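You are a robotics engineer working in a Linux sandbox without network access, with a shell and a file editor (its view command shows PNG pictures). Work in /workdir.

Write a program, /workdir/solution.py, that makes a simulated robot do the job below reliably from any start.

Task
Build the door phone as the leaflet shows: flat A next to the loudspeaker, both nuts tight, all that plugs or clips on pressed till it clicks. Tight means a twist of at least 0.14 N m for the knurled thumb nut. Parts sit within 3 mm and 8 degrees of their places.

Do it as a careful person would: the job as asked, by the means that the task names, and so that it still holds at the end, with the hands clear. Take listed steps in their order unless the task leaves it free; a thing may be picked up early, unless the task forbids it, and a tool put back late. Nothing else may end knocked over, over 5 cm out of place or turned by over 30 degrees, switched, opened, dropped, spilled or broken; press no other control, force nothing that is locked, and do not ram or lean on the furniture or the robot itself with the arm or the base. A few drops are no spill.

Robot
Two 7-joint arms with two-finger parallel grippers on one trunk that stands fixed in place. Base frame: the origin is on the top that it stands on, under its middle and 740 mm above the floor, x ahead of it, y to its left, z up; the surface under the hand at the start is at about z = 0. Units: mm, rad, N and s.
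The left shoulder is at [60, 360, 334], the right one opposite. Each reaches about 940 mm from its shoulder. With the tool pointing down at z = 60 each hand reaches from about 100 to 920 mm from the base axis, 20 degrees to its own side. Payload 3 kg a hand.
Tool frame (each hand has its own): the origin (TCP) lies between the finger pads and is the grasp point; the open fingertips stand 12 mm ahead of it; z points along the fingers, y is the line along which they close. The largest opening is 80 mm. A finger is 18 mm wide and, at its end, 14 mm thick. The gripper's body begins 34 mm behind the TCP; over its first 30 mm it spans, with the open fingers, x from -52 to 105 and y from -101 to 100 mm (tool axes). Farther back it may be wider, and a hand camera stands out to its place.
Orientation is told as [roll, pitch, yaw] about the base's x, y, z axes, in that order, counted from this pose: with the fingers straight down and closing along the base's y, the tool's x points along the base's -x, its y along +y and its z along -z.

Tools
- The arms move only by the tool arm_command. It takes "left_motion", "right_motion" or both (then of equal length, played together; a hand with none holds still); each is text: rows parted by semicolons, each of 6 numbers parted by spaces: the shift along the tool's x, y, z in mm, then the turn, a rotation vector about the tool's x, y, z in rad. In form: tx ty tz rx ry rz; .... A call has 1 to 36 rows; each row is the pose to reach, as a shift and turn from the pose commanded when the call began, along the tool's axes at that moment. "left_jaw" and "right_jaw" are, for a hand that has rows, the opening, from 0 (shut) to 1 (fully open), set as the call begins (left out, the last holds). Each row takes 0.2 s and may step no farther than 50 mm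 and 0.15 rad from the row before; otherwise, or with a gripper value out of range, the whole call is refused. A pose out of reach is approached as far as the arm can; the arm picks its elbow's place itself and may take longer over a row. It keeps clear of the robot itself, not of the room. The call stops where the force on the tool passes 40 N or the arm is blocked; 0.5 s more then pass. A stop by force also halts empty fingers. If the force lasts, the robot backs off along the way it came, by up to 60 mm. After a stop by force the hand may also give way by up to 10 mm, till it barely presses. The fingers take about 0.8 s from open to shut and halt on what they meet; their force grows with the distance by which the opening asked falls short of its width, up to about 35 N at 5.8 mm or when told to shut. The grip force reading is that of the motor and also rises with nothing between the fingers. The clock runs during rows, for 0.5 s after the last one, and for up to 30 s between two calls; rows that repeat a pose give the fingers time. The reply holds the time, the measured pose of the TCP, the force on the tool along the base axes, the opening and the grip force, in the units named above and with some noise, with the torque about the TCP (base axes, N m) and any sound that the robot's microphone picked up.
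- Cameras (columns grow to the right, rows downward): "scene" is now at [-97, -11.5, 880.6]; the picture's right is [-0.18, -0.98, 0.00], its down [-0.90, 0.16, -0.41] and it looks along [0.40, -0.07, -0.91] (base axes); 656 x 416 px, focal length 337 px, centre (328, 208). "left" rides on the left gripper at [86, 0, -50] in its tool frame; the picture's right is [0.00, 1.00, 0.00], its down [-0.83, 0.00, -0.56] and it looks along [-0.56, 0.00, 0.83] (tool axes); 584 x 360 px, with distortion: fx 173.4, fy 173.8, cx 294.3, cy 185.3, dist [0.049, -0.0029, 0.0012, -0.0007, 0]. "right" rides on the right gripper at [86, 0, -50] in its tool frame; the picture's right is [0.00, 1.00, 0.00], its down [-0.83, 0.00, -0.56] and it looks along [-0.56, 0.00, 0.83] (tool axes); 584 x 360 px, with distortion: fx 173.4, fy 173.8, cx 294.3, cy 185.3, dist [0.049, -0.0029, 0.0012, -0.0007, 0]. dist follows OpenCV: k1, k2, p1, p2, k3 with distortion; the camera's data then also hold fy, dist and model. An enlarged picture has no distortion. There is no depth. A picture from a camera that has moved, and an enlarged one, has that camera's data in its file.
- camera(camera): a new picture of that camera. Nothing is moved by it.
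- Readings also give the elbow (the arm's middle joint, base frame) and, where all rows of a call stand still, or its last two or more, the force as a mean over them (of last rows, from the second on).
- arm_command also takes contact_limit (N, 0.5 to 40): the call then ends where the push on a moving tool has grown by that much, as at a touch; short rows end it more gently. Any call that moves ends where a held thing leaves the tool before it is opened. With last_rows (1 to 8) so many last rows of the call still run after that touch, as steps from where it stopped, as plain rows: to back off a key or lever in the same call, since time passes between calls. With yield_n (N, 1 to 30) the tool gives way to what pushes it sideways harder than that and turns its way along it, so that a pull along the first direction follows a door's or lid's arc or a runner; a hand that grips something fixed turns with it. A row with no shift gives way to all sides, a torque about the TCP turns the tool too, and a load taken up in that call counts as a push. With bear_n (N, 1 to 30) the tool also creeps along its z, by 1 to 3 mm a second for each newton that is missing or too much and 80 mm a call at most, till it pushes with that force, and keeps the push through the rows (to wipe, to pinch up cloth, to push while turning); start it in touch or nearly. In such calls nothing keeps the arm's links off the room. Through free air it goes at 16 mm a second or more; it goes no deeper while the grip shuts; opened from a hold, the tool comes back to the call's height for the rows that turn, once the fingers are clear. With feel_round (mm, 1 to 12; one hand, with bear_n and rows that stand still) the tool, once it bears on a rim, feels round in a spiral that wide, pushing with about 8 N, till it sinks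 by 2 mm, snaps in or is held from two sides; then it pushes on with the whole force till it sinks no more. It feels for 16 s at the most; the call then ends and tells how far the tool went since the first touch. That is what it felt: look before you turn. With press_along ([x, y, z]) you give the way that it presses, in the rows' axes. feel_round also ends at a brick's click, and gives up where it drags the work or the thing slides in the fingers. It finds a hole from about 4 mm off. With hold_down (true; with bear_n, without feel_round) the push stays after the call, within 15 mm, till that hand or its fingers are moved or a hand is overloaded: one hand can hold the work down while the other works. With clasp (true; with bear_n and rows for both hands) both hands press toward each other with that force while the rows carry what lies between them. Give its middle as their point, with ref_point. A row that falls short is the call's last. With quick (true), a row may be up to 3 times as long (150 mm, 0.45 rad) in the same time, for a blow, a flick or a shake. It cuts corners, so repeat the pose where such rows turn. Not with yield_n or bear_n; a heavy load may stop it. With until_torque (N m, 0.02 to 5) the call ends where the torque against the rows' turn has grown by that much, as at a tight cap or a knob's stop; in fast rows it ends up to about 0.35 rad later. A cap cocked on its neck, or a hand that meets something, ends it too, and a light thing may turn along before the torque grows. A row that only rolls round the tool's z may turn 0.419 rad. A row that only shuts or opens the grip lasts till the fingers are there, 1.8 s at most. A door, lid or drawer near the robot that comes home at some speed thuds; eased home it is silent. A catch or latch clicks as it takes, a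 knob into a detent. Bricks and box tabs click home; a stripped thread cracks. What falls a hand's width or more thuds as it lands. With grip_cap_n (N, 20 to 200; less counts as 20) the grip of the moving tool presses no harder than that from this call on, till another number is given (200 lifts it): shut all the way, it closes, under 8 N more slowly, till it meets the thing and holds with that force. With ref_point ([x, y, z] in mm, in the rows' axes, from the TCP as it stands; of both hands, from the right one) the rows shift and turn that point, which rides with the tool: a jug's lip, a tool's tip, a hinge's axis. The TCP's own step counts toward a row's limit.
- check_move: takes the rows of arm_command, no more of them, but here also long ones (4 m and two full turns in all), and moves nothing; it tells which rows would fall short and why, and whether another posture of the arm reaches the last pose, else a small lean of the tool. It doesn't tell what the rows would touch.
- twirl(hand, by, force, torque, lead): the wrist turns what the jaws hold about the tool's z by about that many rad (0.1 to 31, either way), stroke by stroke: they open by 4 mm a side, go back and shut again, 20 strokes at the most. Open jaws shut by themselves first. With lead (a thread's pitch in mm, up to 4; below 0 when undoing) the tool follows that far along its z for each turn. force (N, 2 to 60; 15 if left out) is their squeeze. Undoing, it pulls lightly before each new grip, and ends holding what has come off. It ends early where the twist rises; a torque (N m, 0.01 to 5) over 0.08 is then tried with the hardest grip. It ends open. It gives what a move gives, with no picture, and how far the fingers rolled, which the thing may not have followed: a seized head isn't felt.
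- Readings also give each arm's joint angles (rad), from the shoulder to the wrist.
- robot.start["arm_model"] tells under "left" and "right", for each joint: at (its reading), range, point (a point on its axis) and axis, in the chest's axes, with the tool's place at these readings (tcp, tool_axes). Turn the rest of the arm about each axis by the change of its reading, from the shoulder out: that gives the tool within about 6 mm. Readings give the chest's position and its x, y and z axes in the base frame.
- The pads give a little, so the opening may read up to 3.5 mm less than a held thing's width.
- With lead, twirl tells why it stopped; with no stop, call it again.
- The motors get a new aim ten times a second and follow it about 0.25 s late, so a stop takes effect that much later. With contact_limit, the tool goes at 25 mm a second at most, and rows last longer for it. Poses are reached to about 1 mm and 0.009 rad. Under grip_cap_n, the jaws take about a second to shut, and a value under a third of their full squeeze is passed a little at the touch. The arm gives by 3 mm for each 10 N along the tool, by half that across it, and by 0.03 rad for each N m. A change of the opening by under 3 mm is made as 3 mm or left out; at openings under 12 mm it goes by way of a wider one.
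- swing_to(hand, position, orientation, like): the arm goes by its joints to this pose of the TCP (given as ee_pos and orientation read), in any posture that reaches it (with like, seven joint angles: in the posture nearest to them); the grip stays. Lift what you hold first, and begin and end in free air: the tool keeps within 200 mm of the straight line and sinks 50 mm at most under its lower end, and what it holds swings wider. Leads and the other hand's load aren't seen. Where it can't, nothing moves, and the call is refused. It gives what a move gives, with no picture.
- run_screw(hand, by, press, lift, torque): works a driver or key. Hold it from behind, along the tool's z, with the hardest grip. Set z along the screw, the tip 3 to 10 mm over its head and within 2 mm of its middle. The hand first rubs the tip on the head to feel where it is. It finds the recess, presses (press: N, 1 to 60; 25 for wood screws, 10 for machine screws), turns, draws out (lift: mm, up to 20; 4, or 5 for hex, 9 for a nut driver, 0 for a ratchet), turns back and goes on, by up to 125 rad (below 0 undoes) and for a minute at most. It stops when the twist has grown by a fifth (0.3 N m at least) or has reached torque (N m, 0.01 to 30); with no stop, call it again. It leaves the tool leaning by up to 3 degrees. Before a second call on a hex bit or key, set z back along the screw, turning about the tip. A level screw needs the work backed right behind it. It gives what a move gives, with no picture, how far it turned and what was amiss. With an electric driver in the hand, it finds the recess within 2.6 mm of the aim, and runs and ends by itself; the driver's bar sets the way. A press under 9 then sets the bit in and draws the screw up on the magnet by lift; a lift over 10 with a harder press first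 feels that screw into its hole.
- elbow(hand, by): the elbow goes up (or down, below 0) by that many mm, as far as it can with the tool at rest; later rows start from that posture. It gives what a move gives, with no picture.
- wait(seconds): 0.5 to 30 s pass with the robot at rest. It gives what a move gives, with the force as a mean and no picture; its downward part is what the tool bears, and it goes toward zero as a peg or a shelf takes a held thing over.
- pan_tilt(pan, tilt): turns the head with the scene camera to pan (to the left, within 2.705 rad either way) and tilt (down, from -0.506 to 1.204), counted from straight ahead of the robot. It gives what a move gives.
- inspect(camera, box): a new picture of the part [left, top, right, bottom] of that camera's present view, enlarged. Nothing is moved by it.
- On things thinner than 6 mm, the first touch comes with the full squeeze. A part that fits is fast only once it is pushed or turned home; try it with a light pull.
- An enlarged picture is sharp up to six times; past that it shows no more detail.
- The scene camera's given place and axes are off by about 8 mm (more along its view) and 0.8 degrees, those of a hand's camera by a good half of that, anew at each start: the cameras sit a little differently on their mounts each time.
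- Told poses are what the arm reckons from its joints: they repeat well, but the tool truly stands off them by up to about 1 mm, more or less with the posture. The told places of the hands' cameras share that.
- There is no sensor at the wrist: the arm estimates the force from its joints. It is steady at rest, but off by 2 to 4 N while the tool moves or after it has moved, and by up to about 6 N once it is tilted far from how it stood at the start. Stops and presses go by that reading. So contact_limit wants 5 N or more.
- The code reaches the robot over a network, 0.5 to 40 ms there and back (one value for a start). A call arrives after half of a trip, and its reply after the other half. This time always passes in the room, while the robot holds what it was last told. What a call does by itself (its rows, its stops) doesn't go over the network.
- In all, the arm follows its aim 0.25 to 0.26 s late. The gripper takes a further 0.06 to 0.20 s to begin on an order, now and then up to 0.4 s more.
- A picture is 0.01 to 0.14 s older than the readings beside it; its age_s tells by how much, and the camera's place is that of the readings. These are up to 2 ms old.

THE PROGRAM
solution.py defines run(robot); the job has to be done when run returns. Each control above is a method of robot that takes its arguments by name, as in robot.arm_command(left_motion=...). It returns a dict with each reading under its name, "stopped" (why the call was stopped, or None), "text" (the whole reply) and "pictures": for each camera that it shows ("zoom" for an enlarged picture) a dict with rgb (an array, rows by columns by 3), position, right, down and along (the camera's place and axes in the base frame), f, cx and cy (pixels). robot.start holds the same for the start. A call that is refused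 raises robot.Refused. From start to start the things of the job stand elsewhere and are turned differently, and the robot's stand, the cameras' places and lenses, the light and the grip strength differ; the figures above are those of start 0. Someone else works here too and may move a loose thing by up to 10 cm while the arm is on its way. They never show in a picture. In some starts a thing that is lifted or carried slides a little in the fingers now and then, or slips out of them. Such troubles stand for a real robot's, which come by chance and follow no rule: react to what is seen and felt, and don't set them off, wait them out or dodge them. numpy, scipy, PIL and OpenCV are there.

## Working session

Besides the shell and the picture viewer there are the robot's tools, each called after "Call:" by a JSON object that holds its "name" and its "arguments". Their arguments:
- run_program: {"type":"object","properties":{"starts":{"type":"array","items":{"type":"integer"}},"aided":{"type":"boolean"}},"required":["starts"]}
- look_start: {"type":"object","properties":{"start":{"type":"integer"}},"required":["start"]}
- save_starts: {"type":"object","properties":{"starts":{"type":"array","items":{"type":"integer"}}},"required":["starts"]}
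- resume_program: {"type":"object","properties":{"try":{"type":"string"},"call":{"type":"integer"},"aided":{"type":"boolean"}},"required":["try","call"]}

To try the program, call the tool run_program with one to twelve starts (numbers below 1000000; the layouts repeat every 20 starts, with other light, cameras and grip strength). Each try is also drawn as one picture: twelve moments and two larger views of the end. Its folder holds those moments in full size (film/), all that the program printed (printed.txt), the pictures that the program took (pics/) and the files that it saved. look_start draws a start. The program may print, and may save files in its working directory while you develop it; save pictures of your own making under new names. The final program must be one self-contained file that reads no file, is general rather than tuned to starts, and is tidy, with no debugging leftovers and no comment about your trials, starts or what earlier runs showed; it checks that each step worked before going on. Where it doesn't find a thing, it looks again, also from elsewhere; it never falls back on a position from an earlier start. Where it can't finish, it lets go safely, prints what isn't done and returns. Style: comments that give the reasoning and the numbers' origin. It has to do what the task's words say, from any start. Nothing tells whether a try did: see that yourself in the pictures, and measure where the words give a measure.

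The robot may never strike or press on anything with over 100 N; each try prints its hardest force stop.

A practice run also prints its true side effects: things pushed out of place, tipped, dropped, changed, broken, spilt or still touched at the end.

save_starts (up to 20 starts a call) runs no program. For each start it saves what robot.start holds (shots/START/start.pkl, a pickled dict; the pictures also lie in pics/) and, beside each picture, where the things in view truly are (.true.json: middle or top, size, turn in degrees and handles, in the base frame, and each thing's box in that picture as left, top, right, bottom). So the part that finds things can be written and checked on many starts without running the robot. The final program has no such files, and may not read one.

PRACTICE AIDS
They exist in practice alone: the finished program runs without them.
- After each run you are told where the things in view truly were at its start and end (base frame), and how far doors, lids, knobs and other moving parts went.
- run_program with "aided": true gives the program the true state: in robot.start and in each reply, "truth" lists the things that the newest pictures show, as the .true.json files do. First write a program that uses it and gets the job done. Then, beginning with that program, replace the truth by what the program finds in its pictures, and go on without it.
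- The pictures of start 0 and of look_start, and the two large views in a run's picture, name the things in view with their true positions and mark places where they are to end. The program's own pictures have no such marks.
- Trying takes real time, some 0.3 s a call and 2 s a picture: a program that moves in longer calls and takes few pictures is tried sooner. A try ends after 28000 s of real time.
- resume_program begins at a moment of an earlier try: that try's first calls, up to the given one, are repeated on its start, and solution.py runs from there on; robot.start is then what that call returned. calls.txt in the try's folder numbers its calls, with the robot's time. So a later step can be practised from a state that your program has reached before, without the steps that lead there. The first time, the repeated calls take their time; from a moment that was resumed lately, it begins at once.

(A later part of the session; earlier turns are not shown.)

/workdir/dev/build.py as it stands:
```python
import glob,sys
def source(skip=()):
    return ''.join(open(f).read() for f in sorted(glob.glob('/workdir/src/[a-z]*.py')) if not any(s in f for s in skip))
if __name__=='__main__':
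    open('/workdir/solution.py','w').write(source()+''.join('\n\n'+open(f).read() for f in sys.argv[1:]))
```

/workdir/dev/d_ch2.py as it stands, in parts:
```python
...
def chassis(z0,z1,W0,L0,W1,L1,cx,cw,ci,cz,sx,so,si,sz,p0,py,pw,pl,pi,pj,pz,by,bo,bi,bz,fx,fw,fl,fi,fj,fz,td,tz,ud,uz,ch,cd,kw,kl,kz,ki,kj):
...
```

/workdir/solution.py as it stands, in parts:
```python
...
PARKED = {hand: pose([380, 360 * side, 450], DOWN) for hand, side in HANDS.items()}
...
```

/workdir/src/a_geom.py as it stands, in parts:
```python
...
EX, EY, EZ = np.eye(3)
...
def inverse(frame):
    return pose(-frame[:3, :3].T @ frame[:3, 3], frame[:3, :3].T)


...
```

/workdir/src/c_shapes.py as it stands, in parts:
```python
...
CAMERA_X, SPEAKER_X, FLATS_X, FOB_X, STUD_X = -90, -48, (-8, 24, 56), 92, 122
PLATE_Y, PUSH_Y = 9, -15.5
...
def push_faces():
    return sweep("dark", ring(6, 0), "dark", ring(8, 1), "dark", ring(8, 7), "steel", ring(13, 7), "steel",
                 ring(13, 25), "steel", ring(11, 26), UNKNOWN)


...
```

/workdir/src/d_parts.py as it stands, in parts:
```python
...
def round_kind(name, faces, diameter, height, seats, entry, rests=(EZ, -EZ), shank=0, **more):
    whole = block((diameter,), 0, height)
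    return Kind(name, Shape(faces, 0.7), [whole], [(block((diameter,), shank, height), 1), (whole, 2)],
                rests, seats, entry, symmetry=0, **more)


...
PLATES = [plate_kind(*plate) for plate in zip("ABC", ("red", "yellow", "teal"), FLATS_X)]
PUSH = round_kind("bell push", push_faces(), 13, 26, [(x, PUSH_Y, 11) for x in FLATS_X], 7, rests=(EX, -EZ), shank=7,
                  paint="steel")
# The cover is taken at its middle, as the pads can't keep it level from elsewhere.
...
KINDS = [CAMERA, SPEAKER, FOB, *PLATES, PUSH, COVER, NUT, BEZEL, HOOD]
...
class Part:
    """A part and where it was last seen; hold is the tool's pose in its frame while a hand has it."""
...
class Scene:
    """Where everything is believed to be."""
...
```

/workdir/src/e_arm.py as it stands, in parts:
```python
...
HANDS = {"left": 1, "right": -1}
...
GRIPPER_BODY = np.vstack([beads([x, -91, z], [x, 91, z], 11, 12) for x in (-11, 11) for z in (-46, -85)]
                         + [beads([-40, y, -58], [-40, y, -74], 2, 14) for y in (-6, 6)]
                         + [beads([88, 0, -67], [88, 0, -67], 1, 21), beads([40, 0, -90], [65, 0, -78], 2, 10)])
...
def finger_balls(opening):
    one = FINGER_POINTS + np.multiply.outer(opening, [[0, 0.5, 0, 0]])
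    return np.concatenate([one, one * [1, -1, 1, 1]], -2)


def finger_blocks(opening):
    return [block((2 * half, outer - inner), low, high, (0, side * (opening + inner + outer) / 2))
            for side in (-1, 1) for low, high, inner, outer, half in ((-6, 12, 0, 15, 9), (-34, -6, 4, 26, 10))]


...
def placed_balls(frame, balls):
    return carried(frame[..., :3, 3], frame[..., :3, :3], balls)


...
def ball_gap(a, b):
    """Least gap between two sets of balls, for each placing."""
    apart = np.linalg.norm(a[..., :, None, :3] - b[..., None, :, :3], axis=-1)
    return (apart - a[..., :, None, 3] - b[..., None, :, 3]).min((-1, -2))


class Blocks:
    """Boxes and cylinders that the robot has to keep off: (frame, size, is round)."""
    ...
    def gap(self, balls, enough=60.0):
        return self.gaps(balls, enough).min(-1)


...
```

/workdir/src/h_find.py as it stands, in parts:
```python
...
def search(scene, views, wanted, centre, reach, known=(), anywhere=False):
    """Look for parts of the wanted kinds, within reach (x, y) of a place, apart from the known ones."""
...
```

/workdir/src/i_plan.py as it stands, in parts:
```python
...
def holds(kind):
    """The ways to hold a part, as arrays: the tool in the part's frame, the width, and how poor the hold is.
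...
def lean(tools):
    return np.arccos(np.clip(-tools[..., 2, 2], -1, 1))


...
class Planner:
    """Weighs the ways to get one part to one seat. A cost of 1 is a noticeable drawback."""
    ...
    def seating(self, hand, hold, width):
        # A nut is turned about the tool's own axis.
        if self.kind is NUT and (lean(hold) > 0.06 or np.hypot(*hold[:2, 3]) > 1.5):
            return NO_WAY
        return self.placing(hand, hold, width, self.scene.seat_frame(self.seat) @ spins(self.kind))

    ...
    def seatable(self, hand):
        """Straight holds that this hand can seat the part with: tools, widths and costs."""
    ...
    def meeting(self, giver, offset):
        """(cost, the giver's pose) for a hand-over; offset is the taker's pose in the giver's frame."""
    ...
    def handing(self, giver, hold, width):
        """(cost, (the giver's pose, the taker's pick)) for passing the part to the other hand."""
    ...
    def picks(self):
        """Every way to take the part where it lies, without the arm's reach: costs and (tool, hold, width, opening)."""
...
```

```bash
cd /workdir && cat src/i_plan.py; cat dev/t_plan.py dev/lib.py dev/rec.py dev/x_data.py dev/prep.py dev/t_find.py
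```

```text
# ---------------------------------------------------------------------------
# Planning: how to take a part so that it can go where it belongs
# ---------------------------------------------------------------------------

SPINS = np.array([pose(axes=axes) for axes in about(2, np.arange(24) * np.pi / 12)])
STEEPEST = np.radians(50)  # lean of the hand; beyond it the gripper's body comes down on the table
LEAST_GAP = 1.2  # mm; the arm and the pictures are good to about 1 mm together
LET_GO = 4.0  # mm by which the jaws open to let go; smaller changes aren't made exactly
NO_WAY = np.inf, None


@functools.lru_cache(maxsize=None)
def holds(kind):
    """The ways to hold a part, as arrays: the tool in the part's frame, the width, and how poor the hold is.

    A round part's holds may be spun about its axis; they are listed once.
    """
    tools, widths, costs = [], [], []
    sides, depths = np.array(list(itertools.product((0, -3, 3, -6, 6, -8, 8, -10, 10, -11.5, 11.5),
                                                    (6, 7, 8, 8.5, 9.5, 11, 12.5, 14.5, 17, 24)))).T
    for number, ((frame, size, is_round), axis) in enumerate(kind.grips):
        half, by_wall = np.divide(size, 2), is_round and axis == 1
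        # A round wall needs 3.5 mm of pad on either side of the line that it touches.
        half[0] = 3.5 if by_wall else half[0]
        face = np.array(list(itertools.product(*([0] if k == axis else np.arange(0.25 - extent, extent, 0.5)
                                                 for k, extent in enumerate(half)))))
        if is_round and not by_wall:
            face = face[np.hypot(face[:, 0], face[:, 1]) < half[0]]
        for closing in np.eye(3)[axis] * ([[1]] if by_wall and not kind.symmetry else [[1], [-1]]):
            for angle in np.arange(1 if is_round and not by_wall else 24) * np.pi / 12:
                axes = frame_along(turn(closing * angle) @ np.eye(3)[axis - 1], closing)
                x, _, z = (face @ axes).T
                tips = z.min() + depths
                touched = (np.abs(x - sides[:, None]) < 9) & (z < tips[:, None]) & (z > tips[:, None] - 18)
                area = touched.sum(1) / 4
                centres = touched @ face / np.maximum(4 * area, 1)[:, None]
                for k in np.flatnonzero((area >= 40) & ((np.abs(centres[:, 0]) < 0.3) | (not by_wall))):
                    tools.append(frame @ pose(axes @ [sides[k], 0, tips[k] - FINGERTIP], axes))
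                    widths.append(size[axis])
                    costs.append(3 * shortfall(area[k], 100 if by_wall else 160) + 0.04 * abs(sides[k]) + 0.15 * number)
    tools, widths, costs = np.array(tools), np.array(widths, float), np.array(costs)
    # The fingers may touch nothing of the part but the faces that they take.
    own, deeper = Blocks(kind.blocks), tools @ pose(EZ)
    free = ((own.gap(placed_balls(deeper, finger_balls(widths + 1)), 2) > 0.4)
            & (own.gap(placed_balls(deeper, GRIPPER_BODY), 2) > 1))
    return tools[free], widths[free], costs[free]


def lean(tools):
    return np.arccos(np.clip(-tools[..., 2, 2], -1, 1))


def spins(kind):
    return SPINS if kind.symmetry == 0 else SPINS[:1]


def spun_toward(kind, frame, direction):
    """A round part's frame, spun so that its x comes nearest to that direction."""
    x, y, _ = direction @ frame[:3, :3]
    return frame @ pose(axes=about(2, np.arctan2(y, x))) if kind.symmetry == 0 else frame


def cheapest(costs, finish, patience=400):
    """The best (total, result) of finish(k) -> (more cost, result), tried in the order of the costs."""
    best = NO_WAY
    for k in np.argsort(costs)[:patience]:
        if costs[k] >= best[0] - 0.1:
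            break
        more, result = finish(k)
        best = min(best, (costs[k] + more, result), key=lambda option: option[0])
    return best


def remembered(method):
    """Keeps a planner's answers, for poses that agree to a few millimetres and degrees."""
    @functools.wraps(method)
    def lookup(self, *arguments):
        key = (method, *(tuple(np.round(a[:3] * [9, 9, 9, 0.07] + 0.13).ravel()) if isinstance(a, np.ndarray) else a
                         for a in arguments))
        if key not in self.answers:
            self.answers[key] = method(self, *arguments)
        return self.answers[key]
    return lookup


@dataclass
class Pick:
    """Where a hand goes to take a part: tool and hold are in the part's frame, before and after the jaws shut."""

    hand: str
    tool: np.ndarray
    hold: np.ndarray
    width: float
    opening: float


class Planner:
    """Weighs the ways to get one part to one seat. A cost of 1 is a noticeable drawback."""

    def __init__(self, rig, part, seat):
        self.rig, self.scene, self.part, self.kind, self.seat = rig, rig.scene, part, part.kind, seat
        self.room = Blocks(self.scene.blocks(without=part))
        self.answers = {}

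    @remembered
    def reach(self, hand, tool):
        """The cost of swinging to above a pose and coming down to it."""
        above, joints = self.rig.posture(hand, raised(tool, SWING_HEIGHT), self.room)
        if above == np.inf:
            return above
        below, lower = self.rig.posture(hand, tool, self.room, joints)
        return 0.3 * above + 0.7 * below if below < np.inf and abs(lower[6] - joints[6]) < 1.2 else np.inf

    def crowding(self, tools, openings):
        """The cost of how near the gripper comes to things, for many poses at once."""
        gaps = self.room.gap(placed_balls(tools, GRIPPER_BODY), 10) - 2
        for opening in openings:
            near = gaps >= LEAST_GAP
            if near.any():
                fingers = finger_balls(np.broadcast_to(opening, len(tools))[near])
                gaps[near] = np.minimum(gaps[near], self.room.gap(placed_balls(tools[near], fingers), 5))
        return np.where(gaps >= LEAST_GAP, 1.5 * shortfall(gaps, 4.5), np.inf)

    def placing(self, hand, hold, width, frames, costs=0.0):
        """(cost, frame) of the best of these frames to put the part in."""
        tools = frames @ hold
        costs = costs + np.where(lean(tools) < STEEPEST, 3 * lean(tools) ** 2, np.inf)
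        upright = np.isfinite(costs)
        if upright.any():
            costs[upright] += self.crowding(tools[upright], (width, width + LET_GO))
        return cheapest(costs, lambda k: (self.reach(hand, tools[k]), frames[k]), 60)

    def seating(self, hand, hold, width):
        # A nut is turned about the tool's own axis.
        if self.kind is NUT and (lean(hold) > 0.06 or np.hypot(*hold[:2, 3]) > 1.5):
            return NO_WAY
        return self.placing(hand, hold, width, self.scene.seat_frame(self.seat) @ spins(self.kind))

    def free_places(self):
        """Frames in which the part lies flat on the board, and costs for little room and odd attitudes."""
        frames, costs = [], []
        loose = Blocks([b for b in self.scene.blocks(without=self.part)[1:] if b[1][:2] != BOARD_SIZE])
        for (number, up), yaw in itertools.product(enumerate(self.kind.rests), np.arange(8) * np.pi / 4):
            flat = grounded(self.kind, turn(EZ * yaw) @ shortest_turn(up, EZ))
            for x, y in itertools.product(np.arange(-300, 301, 30), (-62, 30, 70, 100, 130)):
                frames.append(self.scene.chassis @ shifted(flat, [x, y, 0]))
                costs.append(3 * (number > 0) + 0.4 * abs(wrapped(yaw)) + abs(x) / 400)
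        frames, corners = np.array(frames), as_balls(self.kind.shape.points[::len(self.kind.shape.points) // 40])
        outlines = placed_balls(frames, corners)
        gaps = loose.gap(outlines)
        gaps[~self.scene.level(outlines[..., :3]).all(1) | (gaps < 6)] = -np.inf
        # Where it lies now it has just proved awkward.
        stays = np.linalg.norm(frames[:, :2, 3] - self.part.frame[:2, 3], axis=1) < 40
        costs = costs + 3 * shortfall(gaps, 45) + stays
        best = np.argsort(costs)[:300]
        return frames[best], costs[best]

    def setting_down(self, hand, hold, width):
        return self.placing(hand, hold, width, *self.free_places)

    @functools.lru_cache(maxsize=2)
    def seatable(self, hand):
        """Straight holds that this hand can seat the part with: tools, widths and costs."""
        tools, widths, costs = holds(self.kind)
        straight = np.flatnonzero((lean(tools) < 0.1) & (np.abs(tools[:, :2, 3]).max(1) < 1))
        costs = np.array([costs[k] + self.seating(hand, tools[k], widths[k])[0] for k in straight])
        good, turns = straight[np.isfinite(costs)], spins(self.kind)[::3]
        return ((turns[:, None] @ tools[good]).reshape(-1, 4, 4), np.tile(widths[good], len(turns)),
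                np.tile(costs[np.isfinite(costs)], len(turns)))

    @remembered
    def meeting(self, giver, offset):
        """(cost, the giver's pose) for a hand-over; offset is the taker's pose in the giver's frame."""
        # Both hands come from above and from their own sides, as far as the angle between them lets them.
        apart = unit(EZ - offset[:3, 2])
        below = unit(EZ + offset[:3, 2] + 0.01 * unit(np.cross(apart, EX + 0.3 * EY)))
        own, across = frame_along(below, apart), frame_along(-EZ, -HANDS[giver] * EY)
        options = [(0.8 * np.abs(turns).sum() + z / 200, pose(place(self.scene.chassis, [x, 30, z]),
                    turn(EZ * turns[0]) @ turn(EY * turns[1]) @ turn(EX * turns[2]) @ across @ own.T))
                   for turns in itertools.product((0, -0.5, 0.5), (0, -0.5, 0.5, -1.2, 1.2), (0, -0.3, 0.3))
                   for x in (-90, 0, 90) for z in (150, 240)]
        return cheapest(np.array([cost for cost, _ in options]),
                        lambda k: (self.pair_cost(giver, options[k][1], options[k][1] @ offset), options[k][1]), 150)

    def pair_cost(self, giver, giving, taking):
        tools = np.array([giving, backed_off(giving, STANDOFF), taking, backed_off(taking, STANDOFF)])
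        if self.room.gap(placed_balls(tools, GRIPPER_BODY)).min() < 30:
            return np.inf
        first, joints = self.rig.posture(giver, giving, self.room)
        if first == np.inf:
            return first
        # The grippers are checked against each other more finely; here only the arm behind the giver counts.
        arm = body_gaps(giver, joints)[0][0][:-len(GRIPPER_BODY) - 2]
        return first + max(best_posture(OTHER[giver], tool, self.room, arm)[0] for tool in tools[2:])

    def handing(self, giver, hold, width):
        """(cost, (the giver's pose, the taker's pick)) for passing the part to the other hand."""
        taker = OTHER[giver]
        tools, widths, costs = self.seatable(taker)
        if not len(tools):
            return NO_WAY
        offsets = inverse(hold) @ tools
        gripper = np.concatenate([finger_balls(widths + 10), finger_balls(widths)], 1)
        fingers = Blocks(finger_blocks(width) + finger_blocks(width + 2 * LET_GO))
        gaps = np.minimum(fingers.gap(placed_balls(offsets, gripper), 6), fingers.gap(placed_balls(offsets, GRIPPER_BODY)) - 8)
        if gaps.max() < 2:
            return NO_WAY
        bodies = [ball_gap(placed_balls(offsets, balls), GRIPPER_BODY) for balls in (GRIPPER_BODY, gripper[:, ::12])]
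        gaps = np.minimum(gaps, np.min(bodies, 0) - 8)

        def meet(k):
            cost, giving = self.meeting(giver, offsets[k])
            return cost, (giving, Pick(taker, tools[k], tools[k], widths[k], widths[k] + 10))
        return cheapest(costs + np.where(gaps >= 2, 2 * shortfall(gaps, 5), np.inf), meet, 12)

    def picks(self):
        """Every way to take the part where it lies, without the arm's reach: costs and (tool, hold, width, opening)."""
        kind, frame = self.kind, self.part.frame
        tools, widths, costs = holds(kind)
        # Spun so that a round part that lies has holds that close level.
        spun = inverse(frame) @ spun_toward(kind, frame, EZ if abs(frame[2, 2]) < 0.99 else self.scene.chassis[:3, 0])
        turned = spun @ spins(kind)[:, None] @ tools
        spin, index = np.nonzero(lean(frame @ turned) < STEEPEST)
        turned, widths = turned[spin, index], widths[index]
        costs = costs[index] + 2 * lean(frame @ turned) ** 2
        all_costs, options = [], []
        # The jaws square a part that they meet 5 degrees askew, which may gain room beside the leaflet.
        for roll, spare, drawback in ((0, 12, 0), (0, 7, 0.3), (0, 4.5, 0.9), (-0.09, 9, 1), (0.09, 9, 1)):
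            rolled, openings = turned @ pose(axes=turn(EX * roll)), np.minimum(widths + spare, FULL_OPENING)
            for batch in np.array_split(np.arange(len(turned)), len(turned) // 400 + 1):
                if len(batch):
                    crowding = self.crowding(frame @ rolled[batch], (openings[batch], widths[batch]))
                    for k, cost in zip(batch[np.isfinite(crowding)], crowding[np.isfinite(crowding)]):
                        all_costs.append(costs[k] + cost + drawback)
                        options.append((rolled[k], turned[k], widths[k], openings[k], index[k]))
        return np.array(all_costs), options

    def pick(self, only_to_move=False):
        """The best pick: one that can be seated at once, else one to hand over, else one to put it elsewhere."""
        costs, options = self.picks()
        if not options:
            return None
        tools = self.part.frame @ np.array([option[0] for option in options])
        # A hand that is there already saves a swing, the more so if it needn't turn.
        near = {hand: np.linalg.norm(self.rig.tool(hand)[:3, 3] - self.part.middle) < 220 for hand in HANDS}
        turns = {hand: np.linalg.norm(tools[:, :3, :3] - self.rig.tool(hand)[:3, :3], axis=(1, 2)) for hand in HANDS}
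        costs = np.concatenate([costs + (0.15 * turns[hand] if near[hand] else 0.6) for hand in HANDS])
        best = NO_WAY
        for extra, next_step in ((0, self.seating), (1, self.handing), (6, self.setting_down))[2 * only_to_move:]:
            known = {}

            def finish(k):
                hand, (tool, hold, width, opening, index) = list(HANDS)[k // len(options)], options[k % len(options)]
                if next_step == self.seating and lean(hold) > STEEPEST:
                    return NO_WAY
                cost = self.reach(hand, tools[k % len(options)])
                if cost < np.inf and (hand, index) not in known:
                    known[hand, index] = next_step(hand, hold, width)[0]
                return cost + known.get((hand, index), np.inf), Pick(hand, tool, hold, width, opening)
            if best[0] > extra + 3:
                best = min(best, cheapest(costs + extra, finish, len(costs)), key=lambda option: option[0])
                self.why = getattr(self, "why", []) + [round(float(best[0]), 2)]
        return best[1]
from lib import *
class FakeRig(Rig):
    def __init__(self,scene): self.scene=scene
    def tool(self,h): return PARKED[h]
for s in sys.argv[1:]:
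    D=pickle.load(open(f'/workdir/dev/set{s}.pkl','rb')); sc=Scene(); sc.chassis,sc.leaflet=D['chassis'],D['leaflet']
    if int(s)>20: sc.leaflet=[pose([t['centre'][0]-99,t['centre'][1],0],YAW(t['yaw'])) for t in D['truth'] if 'leaflet' in t['name']][0]
    sc.loose=[Part(KINDS[k],f) for k,f in pickle.load(open(f'/workdir/dev/found{s}.pkl','rb'))]; rig=FakeRig(sc); o=[]
    for kind in KINDS:
        for seat in kind.seats:
            c=[p for p in sc.loose if p.kind is kind]
            if c:
                p=c[0]; t=time.time(); P=Planner(rig,p,seat); k=P.pick(); dt=time.time()-t
                o.append('%s%s %.0fs %s'%(kind.name.split()[-1][:4],P.why if hasattr(P,'why') else '',dt,'NONE' if k is None else '%s w%d+%d l%d/%d'%(k.hand[0],k.width,k.opening-k.width,np.degrees(lean(p.frame@k.tool)),np.degrees(lean(k.hold)))))
                sc.loose.remove(p)
            sc.seated+=((kind,seat),)
    print(s,' | '.join(o),flush=True)
import sys,pickle,glob,time; sys.path.insert(0,'/workdir/dev')
import build
exec(build.source(),globals())
def told(p):
    U,_,V=np.linalg.svd(np.c_[p['right'],p['down'],p['along']]); return pose(p['position'],U@V)
def tool_of(r,h): return pose(r[h+'_ee_pos'],Rotation.from_euler('xyz',r[h+'_orientation']).as_matrix()@DOWN)
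def draw(view,items,s=2,g=1.4):
    im=cv2.resize(np.clip(255*(view.rgb[...,::-1]/255)**(1/g),0,255).astype(np.uint8),None,fx=s,fy=s,interpolation=cv2.INTER_CUBIC)
    for shape,frame in items:
        i=shape.visible_edges(place(inverse(frame),view.eye)); P=place(frame,shape.points[i]); P=P[view.clear(P)]
        for u,v in (view.project(P)+.5)*s-.5: cv2.circle(im,(int(u*16),int(v*16)),8,(255,0,255),-1,cv2.LINE_AA,4)
    return im
def sheet(ims,cols,w=584,out='/workdir/v/a.png',rot=True):
    ims=[cv2.resize(i[::-1,::-1] if rot else i,(w,int(w*i.shape[0]/i.shape[1]) if i.shape[0]==i.shape[1] else int(w*360/584)),interpolation=cv2.INTER_AREA) for i in ims]
    while len(ims)%cols: ims.append(ims[0]*0)
    cv2.imwrite(out,np.vstack([np.hstack(ims[k:k+cols]) for k in range(0,len(ims),cols)]))
YAW=lambda d: turn(EZ*np.radians(d))
SURVEYS={int(f.split('start')[1].split('/')[0]):f for f in glob.glob('/workdir/runs/00[78]_start*/survey.pkl')}
np.set_printoptions(precision=2,suppress=True,linewidth=170)
import pickle
VIEWS=[]; TRUTH={}
_view=Rig.view; _call=Rig.call
def _v(self,camera,point,half):
    v=_view(self,camera,point,half)
    VIEWS.append(dict(camera=camera,point=point,half=half,picture=self.last_picture,frame=v.frame,truth=self.last_truth,reading={k:x for k,x in self.reading.items() if k not in('pictures','text','truth')},corr=dict(self.corrections),tag=getattr(self,'tag','')))
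    return v
def _c(self,name,**a):
    try: r=_call(self,name,**a)
    except Trouble as t:
        print('REFUSED',t,{k:np.round(x,2) if not isinstance(x,str) else x[:60] for k,x in a.items()},'from',self.joints(a.get('hand','left'))); raise
    if name=='inspect': self.last_picture=r['pictures']['zoom']; self.last_truth=r.get('truth')
    return r
Rig.view=_v; Rig.call=_c
np.set_printoptions(precision=3,suppress=True,linewidth=170)
def run(robot):
    scene=Scene(); rig=Rig(robot,scene)
    try:
        for h in HANDS: rig.park(h)
        rig.tag='scene'; find_bench(rig); S=[]; print('leaflet',step_between(scene.chassis,scene.leaflet))
        for h in HANDS:
            rig.tag='cal'; calibrate(rig,h,S)
            rig.tag='survey'; survey_view(rig,h)
    finally:
        pickle.dump(dict(views=VIEWS,chassis=scene.chassis,leaflet=scene.leaflet,corr=rig.corrections),open('data.pkl','wb'))
    print(rig.reading['time_s'])
# survey sets (mosaics) from data.pkl files
from lib import *
for d in sys.argv[1:]:
    D=pickle.load(open(d+'/data.pkl','rb')); s=int(d.split('start')[1]); V=[]; T=[]
    for h in HANDS:
        tiles=[v for v in D['views'] if v['tag']=='survey' and v['camera']==h][:6]
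        m=mosaic([View(v['picture'],v['frame']) for v in tiles],np.mean([v['point'] for v in tiles],0),(215,390))
        V.append((dict(rgb=m.rgb.round().astype(np.uint8),f=m.focal[0],cx=m.centre[0]+.5,cy=m.centre[1]+.5),m.frame))
        for v in tiles:
            for t in v['truth']:
                if not any(u['name']==t['name'] and np.linalg.norm(np.subtract(u['centre'],t['centre']))<3 for u in T): T.append(t)
    L=D["leaflet"]
    pickle.dump(dict(views=V,chassis=D['chassis'],leaflet=L,truth=T),open(f'/workdir/dev/set{s}.pkl','wb'))
from lib import *
def truth_name(k): return {'name plate A':'red','name plate B':'yellow','name plate C':'teal'}.get(k.name,k.name)
def parts_of(shape,view,frame):
    line=((view.eye-place(frame,shape.middle))@frame[:3,:3]@SIGHT_LINES.T).argmax(); marks,_,paints=stencil(shape,line)
    px=view.project(place(frame,marks[EDGE_MARKS:])); rgb=view.sample(px[None])[0]
    L=np.array([likeness(rgb[i],list(PAINTS)[p]) for i,p in enumerate(paints)]); return L[:FACE_MARKS].mean(),L[FACE_MARKS:].mean()
rows=[]
for s in sys.argv[1:]:
    D=pickle.load(open(f'/workdir/dev/set{s}.pkl','rb')); sc=Scene(); sc.chassis,sc.leaflet=D['chassis'],D['leaflet']; T=D['truth']; t0=time.time()
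    V=[View(*v) for v in D['views']]; wanted=[k for k in KINDS for _ in k.seats]
    F=search(sc,V,wanted,place(sc.chassis,[0,23,0]),(200,540)); o=[]
    def err(p):
        c=[t for t in T if truth_name(p.kind) in t['name']]
        t=min(c,key=lambda t:np.linalg.norm(p.middle-t['centre'])); return np.linalg.norm(p.middle-t['centre']),t
    for k in KINDS:
        for p in F:
            if p.kind is k:
                d,t=err(p); tilt=np.degrees(np.arccos(np.clip(p.frame[2,2],-1,1)))
                if d>2.5 or abs(tilt-t['tilt'])>5 or p.score<.52: o.append('%s %.2f'%(k.name.split()[-1][:4],p.score)+('(d%.0f)'%d if d>2.5 else '')+('(t%d/%d)'%(tilt,t['tilt']) if abs(tilt-t['tilt'])>5 else ''))
        if sum(p.kind is k for p in F)<len(k.seats): o.append('MISSING-'+k.name.split()[-1]+str([round(float(p.score),2) for p in search.doubtful if p.kind is k and err(p)[0]<12][-3:]))
    false=sorted([(round(float(p.score),2),p.kind.name.split()[-1]) for p in search.doubtful if err(p)[0]>15],reverse=True)[:3]
    print(s,'%.0fs'%(time.time()-t0),' '.join(o),'| false',false,flush=True)
    for p in search.doubtful:
        d,t=err(p); tilt=np.degrees(np.arccos(np.clip(p.frame[2,2],-1,1)))
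        rows.append((int(s),p.kind.name,d,tilt-t['tilt'],p.found,p.painted,*parts_of(p.kind.shape,p.views[0],p.frame),p.frame))
    pickle.dump([(KINDS.index(p.kind),p.frame) for p in F],open(f'/workdir/dev/found{s}.pkl','wb'))
pickle.dump(rows,open(f'/workdir/dev/rows{sys.argv[1]}.pkl','wb'))
```

```bash
cd /workdir && cat > dev/t_hand.py <<'EOF'
from lib import *
class FakeRig(Rig):
    def __init__(self,scene): self.scene=scene
    def tool(self,h): return PARKED[h]
s=sys.argv[1]
D=pickle.load(open(f'/workdir/dev/set{s}.pkl','rb')); sc=Scene(); sc.chassis,sc.leaflet=D['chassis'],D['leaflet']
sc.loose=[Part(KINDS[k],f) for k,f in pickle.load(open(f'/workdir/dev/found{s}.pkl','rb'))]; rig=FakeRig(sc)
for kind in KINDS[:6]:
    sc.seated+=((kind,kind.seats[0]),); sc.loose=[p for p in sc.loose if p.kind is not kind]
p=[p for p in sc.loose if p.kind is PUSH][0]
tools,widths,costs=holds(PUSH); print(len(tools))
st=np.flatnonzero((lean(tools)<0.1)&(np.abs(tools[:,:2,3]).max(1)<1)); print([(tools[k][:3,3],widths[k],round(costs[k],2)) for k in st])
for seat in PUSH.seats:
    P=Planner(rig,p,seat)
    for h in HANDS: print(seat,h,[round(float(P.seating(h,tools[k],widths[k])[0]),2) for k in st])
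P=Planner(rig,p,PUSH.seats[0]); c,o=P.picks(); print(len(o))
seen=set()
for k in np.argsort(c):
    tool,hold,w,op,i=o[k]
    if i in seen: continue
    seen.add(i)
    T,W,C=P.seatable('left'); off=inverse(hold)@T
    gripper = np.concatenate([finger_balls(W + 10), finger_balls(W)], 1)
    fingers = Blocks(finger_blocks(w) + finger_blocks(w + 2 * LET_GO))
    g1=fingers.gap(placed_balls(off, gripper), 6); g2=fingers.gap(placed_balls(off, GRIPPER_BODY)) - 8
    b=[ball_gap(placed_balls(off, balls), GRIPPER_BODY) for balls in (GRIPPER_BODY, gripper[:, ::12])]
    g=np.min([g1,g2,b[0]-8,b[1]-8],0); j=g.argmax()
    if g1.max()>0: print(round(c[k],2),hold[:3,3],hold[:3,2],hold[:3,0],'gaps',g1.max().round(1),g[j].round(1),[x[j].round(1) for x in (g1,g2,*b)],T[j][2,3])
EOF
cd dev && OPENBLAS_NUM_THREADS=1 python3 t_hand.py 0 | cut -c1-400 | head -60
```

```text
1192
[(array([-0.  ,  0.  , 31.75]), np.float64(13.0), np.float64(0.97)), (array([-0.  ,  0.  , 30.75]), np.float64(13.0), np.float64(0.74)), (array([-0.  ,  0.  , 29.75]), np.float64(13.0), np.float64(0.54)), (array([-0.  ,  0.  , 29.25]), np.float64(13.0), np.float64(0.46)), (array([-0.  ,  0.  , 28.25]), np.float64(13.0), np.float64(0.3)), (array([-0.  ,  0.  , 26.75]), np.float64(13.0), np.float64(
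(-8, -15.5, 11) left [0.3, 0.3, 0.3, 0.3, 0.35, inf, inf, inf, inf, inf]
(-8, -15.5, 11) right [1.87, 1.87, 1.87, 1.87, 1.91, inf, inf, inf, inf, inf]
(24, -15.5, 11) left [0.3, 0.3, 0.3, 0.3, 0.3, 0.3, 0.3, 0.3, 0.56, inf]
(24, -15.5, 11) right [inf, inf, inf, inf, inf, inf, inf, inf, inf, inf]
(56, -15.5, 11) left [inf, inf, inf, inf, inf, inf, inf, inf, inf, inf]
(56, -15.5, 11) right [inf, inf, inf, inf, inf, inf, inf, inf, inf, inf]
1416
0.76 [ 8.06 -1.77  8.5 ] [-0.98  0.21 -0.  ] [-0.  0.  1.] gaps 1.2 -0.6 [np.float64(0.2), np.float64(38.2), np.float64(7.4), np.float64(28.8)] 30.75
0.76 [ 8.06 -1.77  8.5 ] [-0.98  0.21  0.  ] [ 0. -0. -1.] gaps 1.3 1.3 [np.float64(1.3), np.float64(39.2), np.float64(20.8), np.float64(32.3)] 31.75
1.09 [ 7.08 -1.56  8.5 ] [-0.98  0.21 -0.  ] [-0.  0.  1.] gaps 1.2 -1.5 [np.float64(0.2), np.float64(38.2), np.float64(6.5), np.float64(27.8)] 30.75
1.09 [ 7.08 -1.56  8.5 ] [-0.98  0.21  0.  ] [ 0. -0. -1.] gaps 1.3 1.3 [np.float64(1.3), np.float64(39.2), np.float64(20.3), np.float64(31.4)] 31.75
1.12 [ 8.06 -1.77  6.5 ] [-0.98  0.21 -0.  ] [-0.  0.  1.] gaps 3.2 -0.6 [np.float64(-0.3), np.float64(37.8), np.float64(7.4), np.float64(28.8)] 28.25
1.12 [ 8.06 -1.77  6.5 ] [-0.98  0.21  0.  ] [ 0. -0. -1.] gaps 3.3 3.3 [np.float64(3.3), np.float64(41.2), np.float64(22.5), np.float64(32.7)] 31.75
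1.32 [ 6.59 -1.45  8.5 ] [-0.98  0.21 -0.  ] [-0.  0.  1.] gaps 1.2 -1.9 [np.float64(0.2), np.float64(38.2), np.float64(6.1), np.float64(27.3)] 30.75
1.32 [ 6.59 -1.45  8.5 ] [-0.98  0.21  0.  ] [ 0. -0. -1.] gaps 1.3 1.3 [np.float64(1.3), np.float64(39.2), np.float64(20.0), np.float64(30.9)] 31.75
1.46 [ 7.08 -1.56  6.5 ] [-0.98  0.21 -0.  ] [-0.  0.  1.] gaps 3.2 -1.5 [np.float64(-0.3), np.float64(37.8), np.float64(6.5), np.float64(27.8)] 28.25
1.46 [ 7.08 -1.56  6.5 ] [-0.98  0.21  0.  ] [ 0. -0. -1.] gaps 3.3 3.3 [np.float64(3.3), np.float64(41.2), np.float64(22.0), np.float64(31.7)] 31.75
1.47 [ 8.06 -1.77  5.  ] [-0.98  0.21 -0.  ] [-0.  0.  1.] gaps 4.8 -0.7 [np.float64(1.2), np.float64(39.2), np.float64(7.3), np.float64(28.8)] 28.25
1.47 [ 8.06 -1.77  5.  ] [-0.98  0.21  0.  ] [ 0. -0. -1.] gaps 4.8 4.8 [np.float64(4.8), np.float64(42.8), np.float64(23.8), np.float64(33.0)] 31.75
1.68 [ 6.59 -1.45  6.5 ] [-0.98  0.21 -0.  ] [-0.  0.  1.] gaps 3.2 -1.9 [np.float64(-0.3), np.float64(37.8), np.float64(6.1), np.float64(27.3)] 28.25
1.68 [ 6.59 -1.45  6.5 ] [-0.98  0.21  0.  ] [ 0. -0. -1.] gaps 3.3 3.3 [np.float64(3.3), np.float64(41.2), np.float64(21.8), np.float64(31.2)] 31.75
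1.8 [ 7.08 -1.56  5.  ] [-0.98  0.21 -0.  ] [-0.  0.  1.] gaps 4.8 -1.6 [np.float64(1.2), np.float64(39.2), np.float64(6.4), np.float64(27.8)] 28.25
1.8 [ 7.08 -1.56  5.  ] [-0.98  0.21  0.  ] [ 0. -0. -1.] gaps 4.8 4.8 [np.float64(4.8), np.float64(42.8), np.float64(23.3), np.float64(32.0)] 31.75
1.92 [ 9.07 -2.    7.08] [-0.94  0.21 -0.26] [-0.25  0.06  0.97] gaps 0.9 -8.6 [np.float64(-0.9), np.float64(32.3), np.float64(-0.6), np.float64(29.3)] 31.75
1.92 [ 9.07 -2.    7.08] [-0.94  0.21 -0.26] [ 0.25 -0.06 -0.97] gaps 0.9 -0.9 [np.float64(-0.9), np.float64(32.3), np.float64(7.7), np.float64(26.7)] 31.75
2.03 [ 6.59 -1.45  5.  ] [-0.98  0.21 -0.  ] [-0.  0.  1.] gaps 4.8 -2.1 [np.float64(1.2), np.float64(39.2), np.float64(5.9), np.float64(27.3)] 28.25
2.03 [ 6.59 -1.45  5.  ] [-0.98  0.21  0.  ] [ 0. -0. -1.] gaps 4.8 4.8 [np.float64(4.8), np.float64(42.8), np.float64(23.1), np.float64(31.5)] 31.75
```

```bash
cd /workdir && cat >> dev/t_hand.py <<'EOF'
print('-----',sc.chassis[:3,3])
for k in np.argsort(c):
    tool,hold,w,op,i=o[k]
    if abs(hold[2,3]-5)<.1 and hold[2,0]<-.9: break
T,W,C=P.seatable('left'); off=inverse(hold)@T
print(hold)
for j in np.flatnonzero(T[:,2,3]>31.5):
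  for giver in HANDS:
    r=P.meeting(giver,off[j]); print(j,giver,off[j][:3,0],off[j][:3,2],r[0],None if r[1] is None else r[1][:3].ravel())
print(P.handing('right',hold,w)[0])
EOF
cd dev && OPENBLAS_NUM_THREADS=1 python3 t_hand.py 0 | sed -n '/-----/,$p' | cut -c1-300
```

```text
----- [290.2  -69.98   8.96]
[[ 0.   -0.21 -0.98  8.06]
 [-0.   -0.98  0.21 -1.77]
 [-1.   -0.    0.    5.  ]
 [ 0.    0.    0.    1.  ]]
0 left [0.   0.21 0.98] [ 1. -0. -0.] 2.2006510432210615 [  -0.66    0.36   -0.66  320.39    0.71   -0.     -0.71 -159.91   -0.25   -0.93   -0.25  158.96]
0 right [0.   0.21 0.98] [ 1. -0. -0.] 2.1610195145551323 [ -0.66  -0.37  -0.66 320.2   -0.71   0.     0.71 -69.91  -0.26   0.93  -0.26 158.96]
5 left [0.   0.84 0.54] [ 1. -0. -0.] 2.2427283143069863 [  -0.66    0.36   -0.66  320.39    0.71   -0.     -0.71 -159.91   -0.25   -0.93   -0.25  158.96]
5 right [0.   0.84 0.54] [ 1. -0. -0.] 2.230597144100234 [ -0.66  -0.37  -0.66 320.01  -0.71   0.     0.71  20.09  -0.26   0.93  -0.26 158.96]
10 left [ 0.    0.98 -0.21] [ 1. -0.  0.] 2.6877238493029743 [  -0.66    0.36   -0.66  320.39    0.71   -0.     -0.71 -159.91   -0.25   -0.93   -0.25  158.96]
10 right [ 0.    0.98 -0.21] [ 1. -0.  0.] 2.6870163174813815 [ -0.66  -0.37  -0.66 320.01  -0.71   0.     0.71  20.09  -0.26   0.93  -0.26 158.96]
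15 left [ 0.    0.54 -0.84] [ 1. -0.  0.] 2.3500599252663266 [  -0.62    0.77   -0.15  320.39    0.67    0.42   -0.61 -159.91   -0.41   -0.48   -0.77  158.96]
15 right [ 0.    0.54 -0.84] [ 1. -0.  0.] 2.19136709444118 [ -0.66  -0.37  -0.66 320.01  -0.71   0.     0.71  20.09  -0.26   0.93  -0.26 158.96]
20 left [ 0.   -0.21 -0.98] [1. 0. 0.] 2.266226125572963 [  -0.66    0.36   -0.66  320.39    0.71    0.     -0.71 -159.91   -0.25   -0.93   -0.25  158.96]
20 right [ 0.   -0.21 -0.98] [1. 0. 0.] 2.6556241545107238 [  -0.66   -0.37   -0.66  320.39   -0.71   -0.      0.71 -159.91   -0.26    0.93   -0.26  158.96]
25 left [ 0.   -0.84 -0.54] [1. 0. 0.] 2.2447517863435342 [  -0.66    0.36   -0.66  320.39    0.71    0.     -0.71 -159.91   -0.25   -0.93   -0.25  158.96]
25 right [ 0.   -0.84 -0.54] [1. 0. 0.] 2.353697404765499 [  -0.66   -0.37   -0.66  320.39   -0.71   -0.      0.71 -159.91   -0.26    0.93   -0.26  158.96]
30 left [ 0.   -0.98  0.21] [ 1.  0. -0.] 2.6687142338355168 [  -0.66    0.36   -0.66  320.39    0.71    0.     -0.71 -159.91   -0.25   -0.93   -0.25  158.96]
30 right [ 0.   -0.98  0.21] [ 1.  0. -0.] 2.6822585477405028 [ -0.66  -0.37  -0.66 320.01  -0.71  -0.     0.71  20.09  -0.26   0.93  -0.26 158.96]
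35 left [ 0.   -0.54  0.84] [ 1.  0. -0.] 2.188035403617341 [  -0.66    0.36   -0.66  320.39    0.71    0.     -0.71 -159.91   -0.25   -0.93   -0.25  158.96]
35 right [ 0.   -0.54  0.84] [ 1.  0. -0.] 2.198790411353275 [ -0.66  -0.37  -0.66 320.01  -0.71  -0.     0.71  20.09  -0.26   0.93  -0.26 158.96]
3.32896819432951
```

```bash
cd /workdir/dev && OPENBLAS_NUM_THREADS=1 python3 t_plan.py 0 | tr '|' '\n'; python3 - <<'EOF'
from lib import *
for k,f in pickle.load(open('/workdir/dev/found0.pkl','rb')):
    if KINDS[k] is PUSH: print(f[:3,3],f[:3,2])
EOF
```

```text
0 modu[1.53] 2s r w30+12 l0/0 
 loud[1.91] 3s r w36+12 l0/0 
 read[2.79] 4s r w40+12 l15/14 
 A[1.04] 2s l w26+12 l15/14 
 B[3.17] 4s l w26+9 l15/15 
 C[0.6] 1s l w26+12 l0/0 
 push[inf, inf, 13.8] 2s r w26+12 l45/90 
 push[inf, inf, 8.3] 9s l w26+12 l0/90 
 push[inf, inf, 9.83] 14s l w26+4 l15/90 
 cove[1.55] 0s l w58+12 l0/0 
 nut[1.55] 3s l w20+12 l0/0 
 nut[0.84] 1s l w20+12 l0/0 
 beze[3.35] 3s r w26+12 l14/14 
 hood[0.6] 1s r w65+12 l0/0
[ 183.77 -490.69    6.49] [-1.   -0.01  0.  ]
[ 346.24 -249.52   15.48] [ 0.41 -0.91 -0.  ]
[ 394.14 -365.78   15.47] [-0.24  0.97 -0.  ]
```

```bash
cd /workdir && python3 - <<'EOF'
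import re
p='src/i_plan.py'; s=open(p).read()
s=s.replace("straight = np.flatnonzero((lean(tools) < 0.1) & (np.abs(tools[:, :2, 3]).max(1) < 1))","straight = np.flatnonzero((lean(tools) < 0.1) & (np.abs(tools[:, :2, 3]).max(1) < 7))")
open(p,'w').write(s)
p='src/d_parts.py'; s=open(p).read()
s=s.replace('''PUSH = round_kind("bell push", push_faces(), 13, 26, [(x, PUSH_Y, 11) for x in FLATS_X], 7, rests=(EX, -EZ), shank=7,
                  paint="steel")''','''# The push beside the fob reader goes in first, while the fingers still have room on its other side.
PUSH = round_kind("bell push", push_faces(), 13, 26, [(x, PUSH_Y, 11) for x in FLATS_X[::-1]], 7, rests=(EX, -EZ),
                  shank=7, paint="steel")''')
open(p,'w').write(s)
EOF
cat > dev/t_hand.py <<'EOF'
from lib import *
class FakeRig(Rig):
    def __init__(self,scene): self.scene=scene
    def tool(self,h): return PARKED[h]
s=sys.argv[1]
D=pickle.load(open(f'/workdir/dev/set{s}.pkl','rb')); sc=Scene(); sc.chassis,sc.leaflet=D['chassis'],D['leaflet']
sc.loose=[Part(KINDS[k],f) for k,f in pickle.load(open(f'/workdir/dev/found{s}.pkl','rb'))]; rig=FakeRig(sc)
for kind in KINDS[:6]:
    sc.seated+=((kind,kind.seats[0]),); sc.loose=[p for p in sc.loose if p.kind is not kind]
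p=[p for p in sc.loose if p.kind is PUSH][0]
tools,widths,costs=holds(PUSH); print(sc.chassis[:3,3])
for seat in PUSH.seats:
    P=Planner(rig,p,seat)
    for h in HANDS:
        T,W,C=P.seatable(h); n=len(T)//8
        print(seat,h,[(T[k][:3,3][[0,2]].round(1).tolist(),round(float(C[k]),2)) for k in np.argsort(C[:n])[:5]])
        sl=np.flatnonzero((np.abs(lean(tools)-np.pi/4)<.01)&(widths<14))
        c=[costs[k]+P.seating(h,tools[k],widths[k])[0] for k in sl]
        print('   45:',[(tools[sl[k]][:3,3][[0,2]].round(1).tolist(),tools[sl[k]][2,0].round(1),round(float(c[k]),2)) for k in np.argsort(c)[:4]])
    sc.seated+=((PUSH,seat),)
EOF
cd dev; OPENBLAS_NUM_THREADS=1 python3 t_hand.py 0 | sed 's/np.float64//g'
```

```text
[290.2  -69.98   8.96]
(56, -15.5, 11) left [([-6.0, 23.2], 0.33), ([6.0, 23.2], 0.33), ([-6.0, 25.2], 0.41), ([6.0, 25.2], 0.41), ([-6.0, 26.8], 0.54)]
   45: [([0.9, 31.6], (0.7), 3.46), ([1.7, 32.3], (0.7), 3.6), ([2.0, 32.6], (0.7), 3.85), ([-2.0, 32.6], (-0.7), 4.06)]
(56, -15.5, 11) right [([-6.0, 23.2], 2.89), ([6.0, 23.2], 2.9), ([-6.0, 25.2], 2.97), ([6.0, 25.2], 2.99), ([-6.0, 26.8], 3.1)]
   45: [([0.9, 31.6], (0.7), 3.58), ([1.7, 32.3], (0.7), 3.72), ([-2.0, 32.6], (-0.7), 3.92), ([2.0, 32.6], (0.7), 3.97)]
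(24, -15.5, 11) left [([-0.0, 23.2], 0.3), ([-6.0, 23.2], 0.33), ([6.0, 23.2], 0.33), ([-0.0, 25.2], 0.34), ([-6.0, 25.2], 0.41)]
   45: [([1.3, 29.1], (0.7), 2.98), ([2.4, 30.2], (0.7), 3.14), ([3.8, 28.8], (0.7), 3.17), ([3.1, 30.9], (0.7), 3.22)]
(24, -15.5, 11) right [([6.0, 23.2], 2.27), ([-6.0, 23.2], 2.27), ([6.0, 25.2], 2.35), ([-6.0, 25.2], 2.36), ([6.0, 26.8], 2.48)]
   45: [([1.3, 29.1], (0.7), 2.96), ([2.4, 30.2], (0.7), 3.12), ([3.8, 28.8], (0.7), 3.15), ([3.1, 30.9], (0.7), 3.2)]
(-8, -15.5, 11) left [([-6.0, 23.2], 0.54), ([6.0, 23.2], 0.55), ([-3.0, 23.2], 0.62), ([3.0, 23.2], 0.62), ([-6.0, 25.2], 0.63)]
   45: [([1.3, 29.1], (0.7), 2.98), ([2.4, 30.2], (0.7), 3.13), ([3.8, 28.8], (0.7), 3.16), ([3.1, 30.9], (0.7), 3.21)]
(-8, -15.5, 11) right [([-6.0, 23.2], 1.83), ([-6.0, 25.2], 1.91), ([-6.0, 28.2], 1.92), ([-6.0, 29.2], 1.98), ([-6.0, 26.8], 1.99)]
   45: [([1.3, 29.1], (0.7), 2.96), ([2.4, 30.2], (0.7), 3.12), ([3.8, 28.8], (0.7), 3.15), ([3.1, 30.9], (0.7), 3.2)]
```

```bash
cd /workdir/dev && export OPENBLAS_NUM_THREADS=1; (python3 t_plan.py 0 1 2 3 5 8 10 12 > /tmp/p1.txt &  python3 t_plan.py 13 16 17 21 23 28 32 37 > /tmp/p2.txt; wait); cat /tmp/p1.txt /tmp/p2.txt | python3 -c "
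import sys,re
for l in sys.stdin:
    s,rest=l.strip().split(' ',1)
    print(s,' | '.join(x.strip() for x in rest.split('|') if 'inf' in x or 'NONE' in x or re.search(r'\[([4-9]|\d\d)\.',x) or 'push' in x))"
```

```text
0 push[inf, inf, 13.8] 2s r w26+12 l45/90 | push[inf, inf, 8.3] 14s l w26+12 l0/90 | push[inf, 7.63] 27s l w13+12 l0/90
1 read[4.24, 4.24] 11s r w40+9 l30/30 | push[inf, 5.99] 17s l w13+12 l0/90 | push[inf, 5.83] 27s l w13+12 l0/90 | push[inf, inf, 8.87] 8s l w26+7 l0/90
2 B[4.34, 4.34] 13s l w14+12 l30/29 | push[inf, inf, 12.79] 4s r w26+12 l45/90 | push[inf, 9.79, 8.63] 14s l w13+12 l0/90 | push[inf, 8.07] 15s r w13+12 l0/90
3 push[inf, inf, 8.84] 6s l w26+7 l15/90 | push[inf, 8.9] 28s l w13+7 l0/90 | push[inf, inf, 7.98] 9s l w26+12 l0/90
5 A[inf, 4.17] 31s l w26+12 l15/105 | push[inf, 7.39] 9s r w13+12 l0/90 | push[inf, 5.88] 24s r w13+12 l0/90 | push[inf, inf, 9.59] 5s l w26+12 l0/90
8 B[inf, 7.99] 12s l w26+12 l30/119 | push[inf, 6.9] 11s r w13+12 l0/90 | push[inf, inf, inf] 4s NONE | push[inf, inf, 9.87] 12s r w13+12 l0/90
10 push[inf, 5.97] 13s r w13+12 l0/90 | push[inf, 5.85] 14s l w13+12 l0/90
12 push[inf, inf, 7.79] 5s l w13+12 l0/90 | push[inf, 5.94] 21s l w13+12 l0/89 | push[inf, 5.8] 19s l w13+12 l0/90
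13 modu[inf, inf, inf] 2s NONE | push[inf, 6.84] 10s l w13+12 l0/90 | push[inf, 6.45] 29s l w13+12 l0/90 | push[inf, 6.29] 29s l w13+12 l0/90
16 read[inf, inf, 8.79] 4s r w28+12 l14/14 | B[inf, inf, inf] 3s NONE | push[inf, inf, 11.34] 4s r w26+12 l30/90 | push[inf, inf, 7.88] 6s l w13+12 l0/90 | push[inf, inf, 9.52] 6s l w26+12 l15/90
17 push 0s NONE | push[inf, 5.96] 16s l w13+12 l0/90 | push[inf, inf, 9.11] 7s l w26+12 l0/90
21 read[4.44, 4.44] 11s r w40+9 l30/30 | push[inf, 6.07] 15s l w13+12 l0/90 | push[inf, 5.81] 26s l w13+12 l0/90 | push[inf, inf, 8.63] 7s l w26+7 l0/90
23 push[inf, 9.39, 8.2] 29s l w26+12 l0/90 | push[inf, inf, 8.74] 8s l w26+12 l15/90 | push[inf, inf, 7.9] 10s l w26+12 l0/90
28 B[inf, 7.99] 12s l w26+12 l30/119 | push[inf, 6.91] 9s r w13+12 l0/90 | push[inf, inf, 8.43] 4s l w13+7 l0/90 | push[inf, inf, 9.98] 9s r w26+12 l30/90
32 push[inf, inf, 7.8] 5s l w13+12 l0/90 | push[inf, 5.81] 20s l w13+12 l0/90 | push[inf, 5.83] 23s l w13+12 l0/90
37 push[inf, 5.97] 12s l w13+12 l0/90 | push[inf, inf, 8.69] 10s l w26+12 l0/90
```

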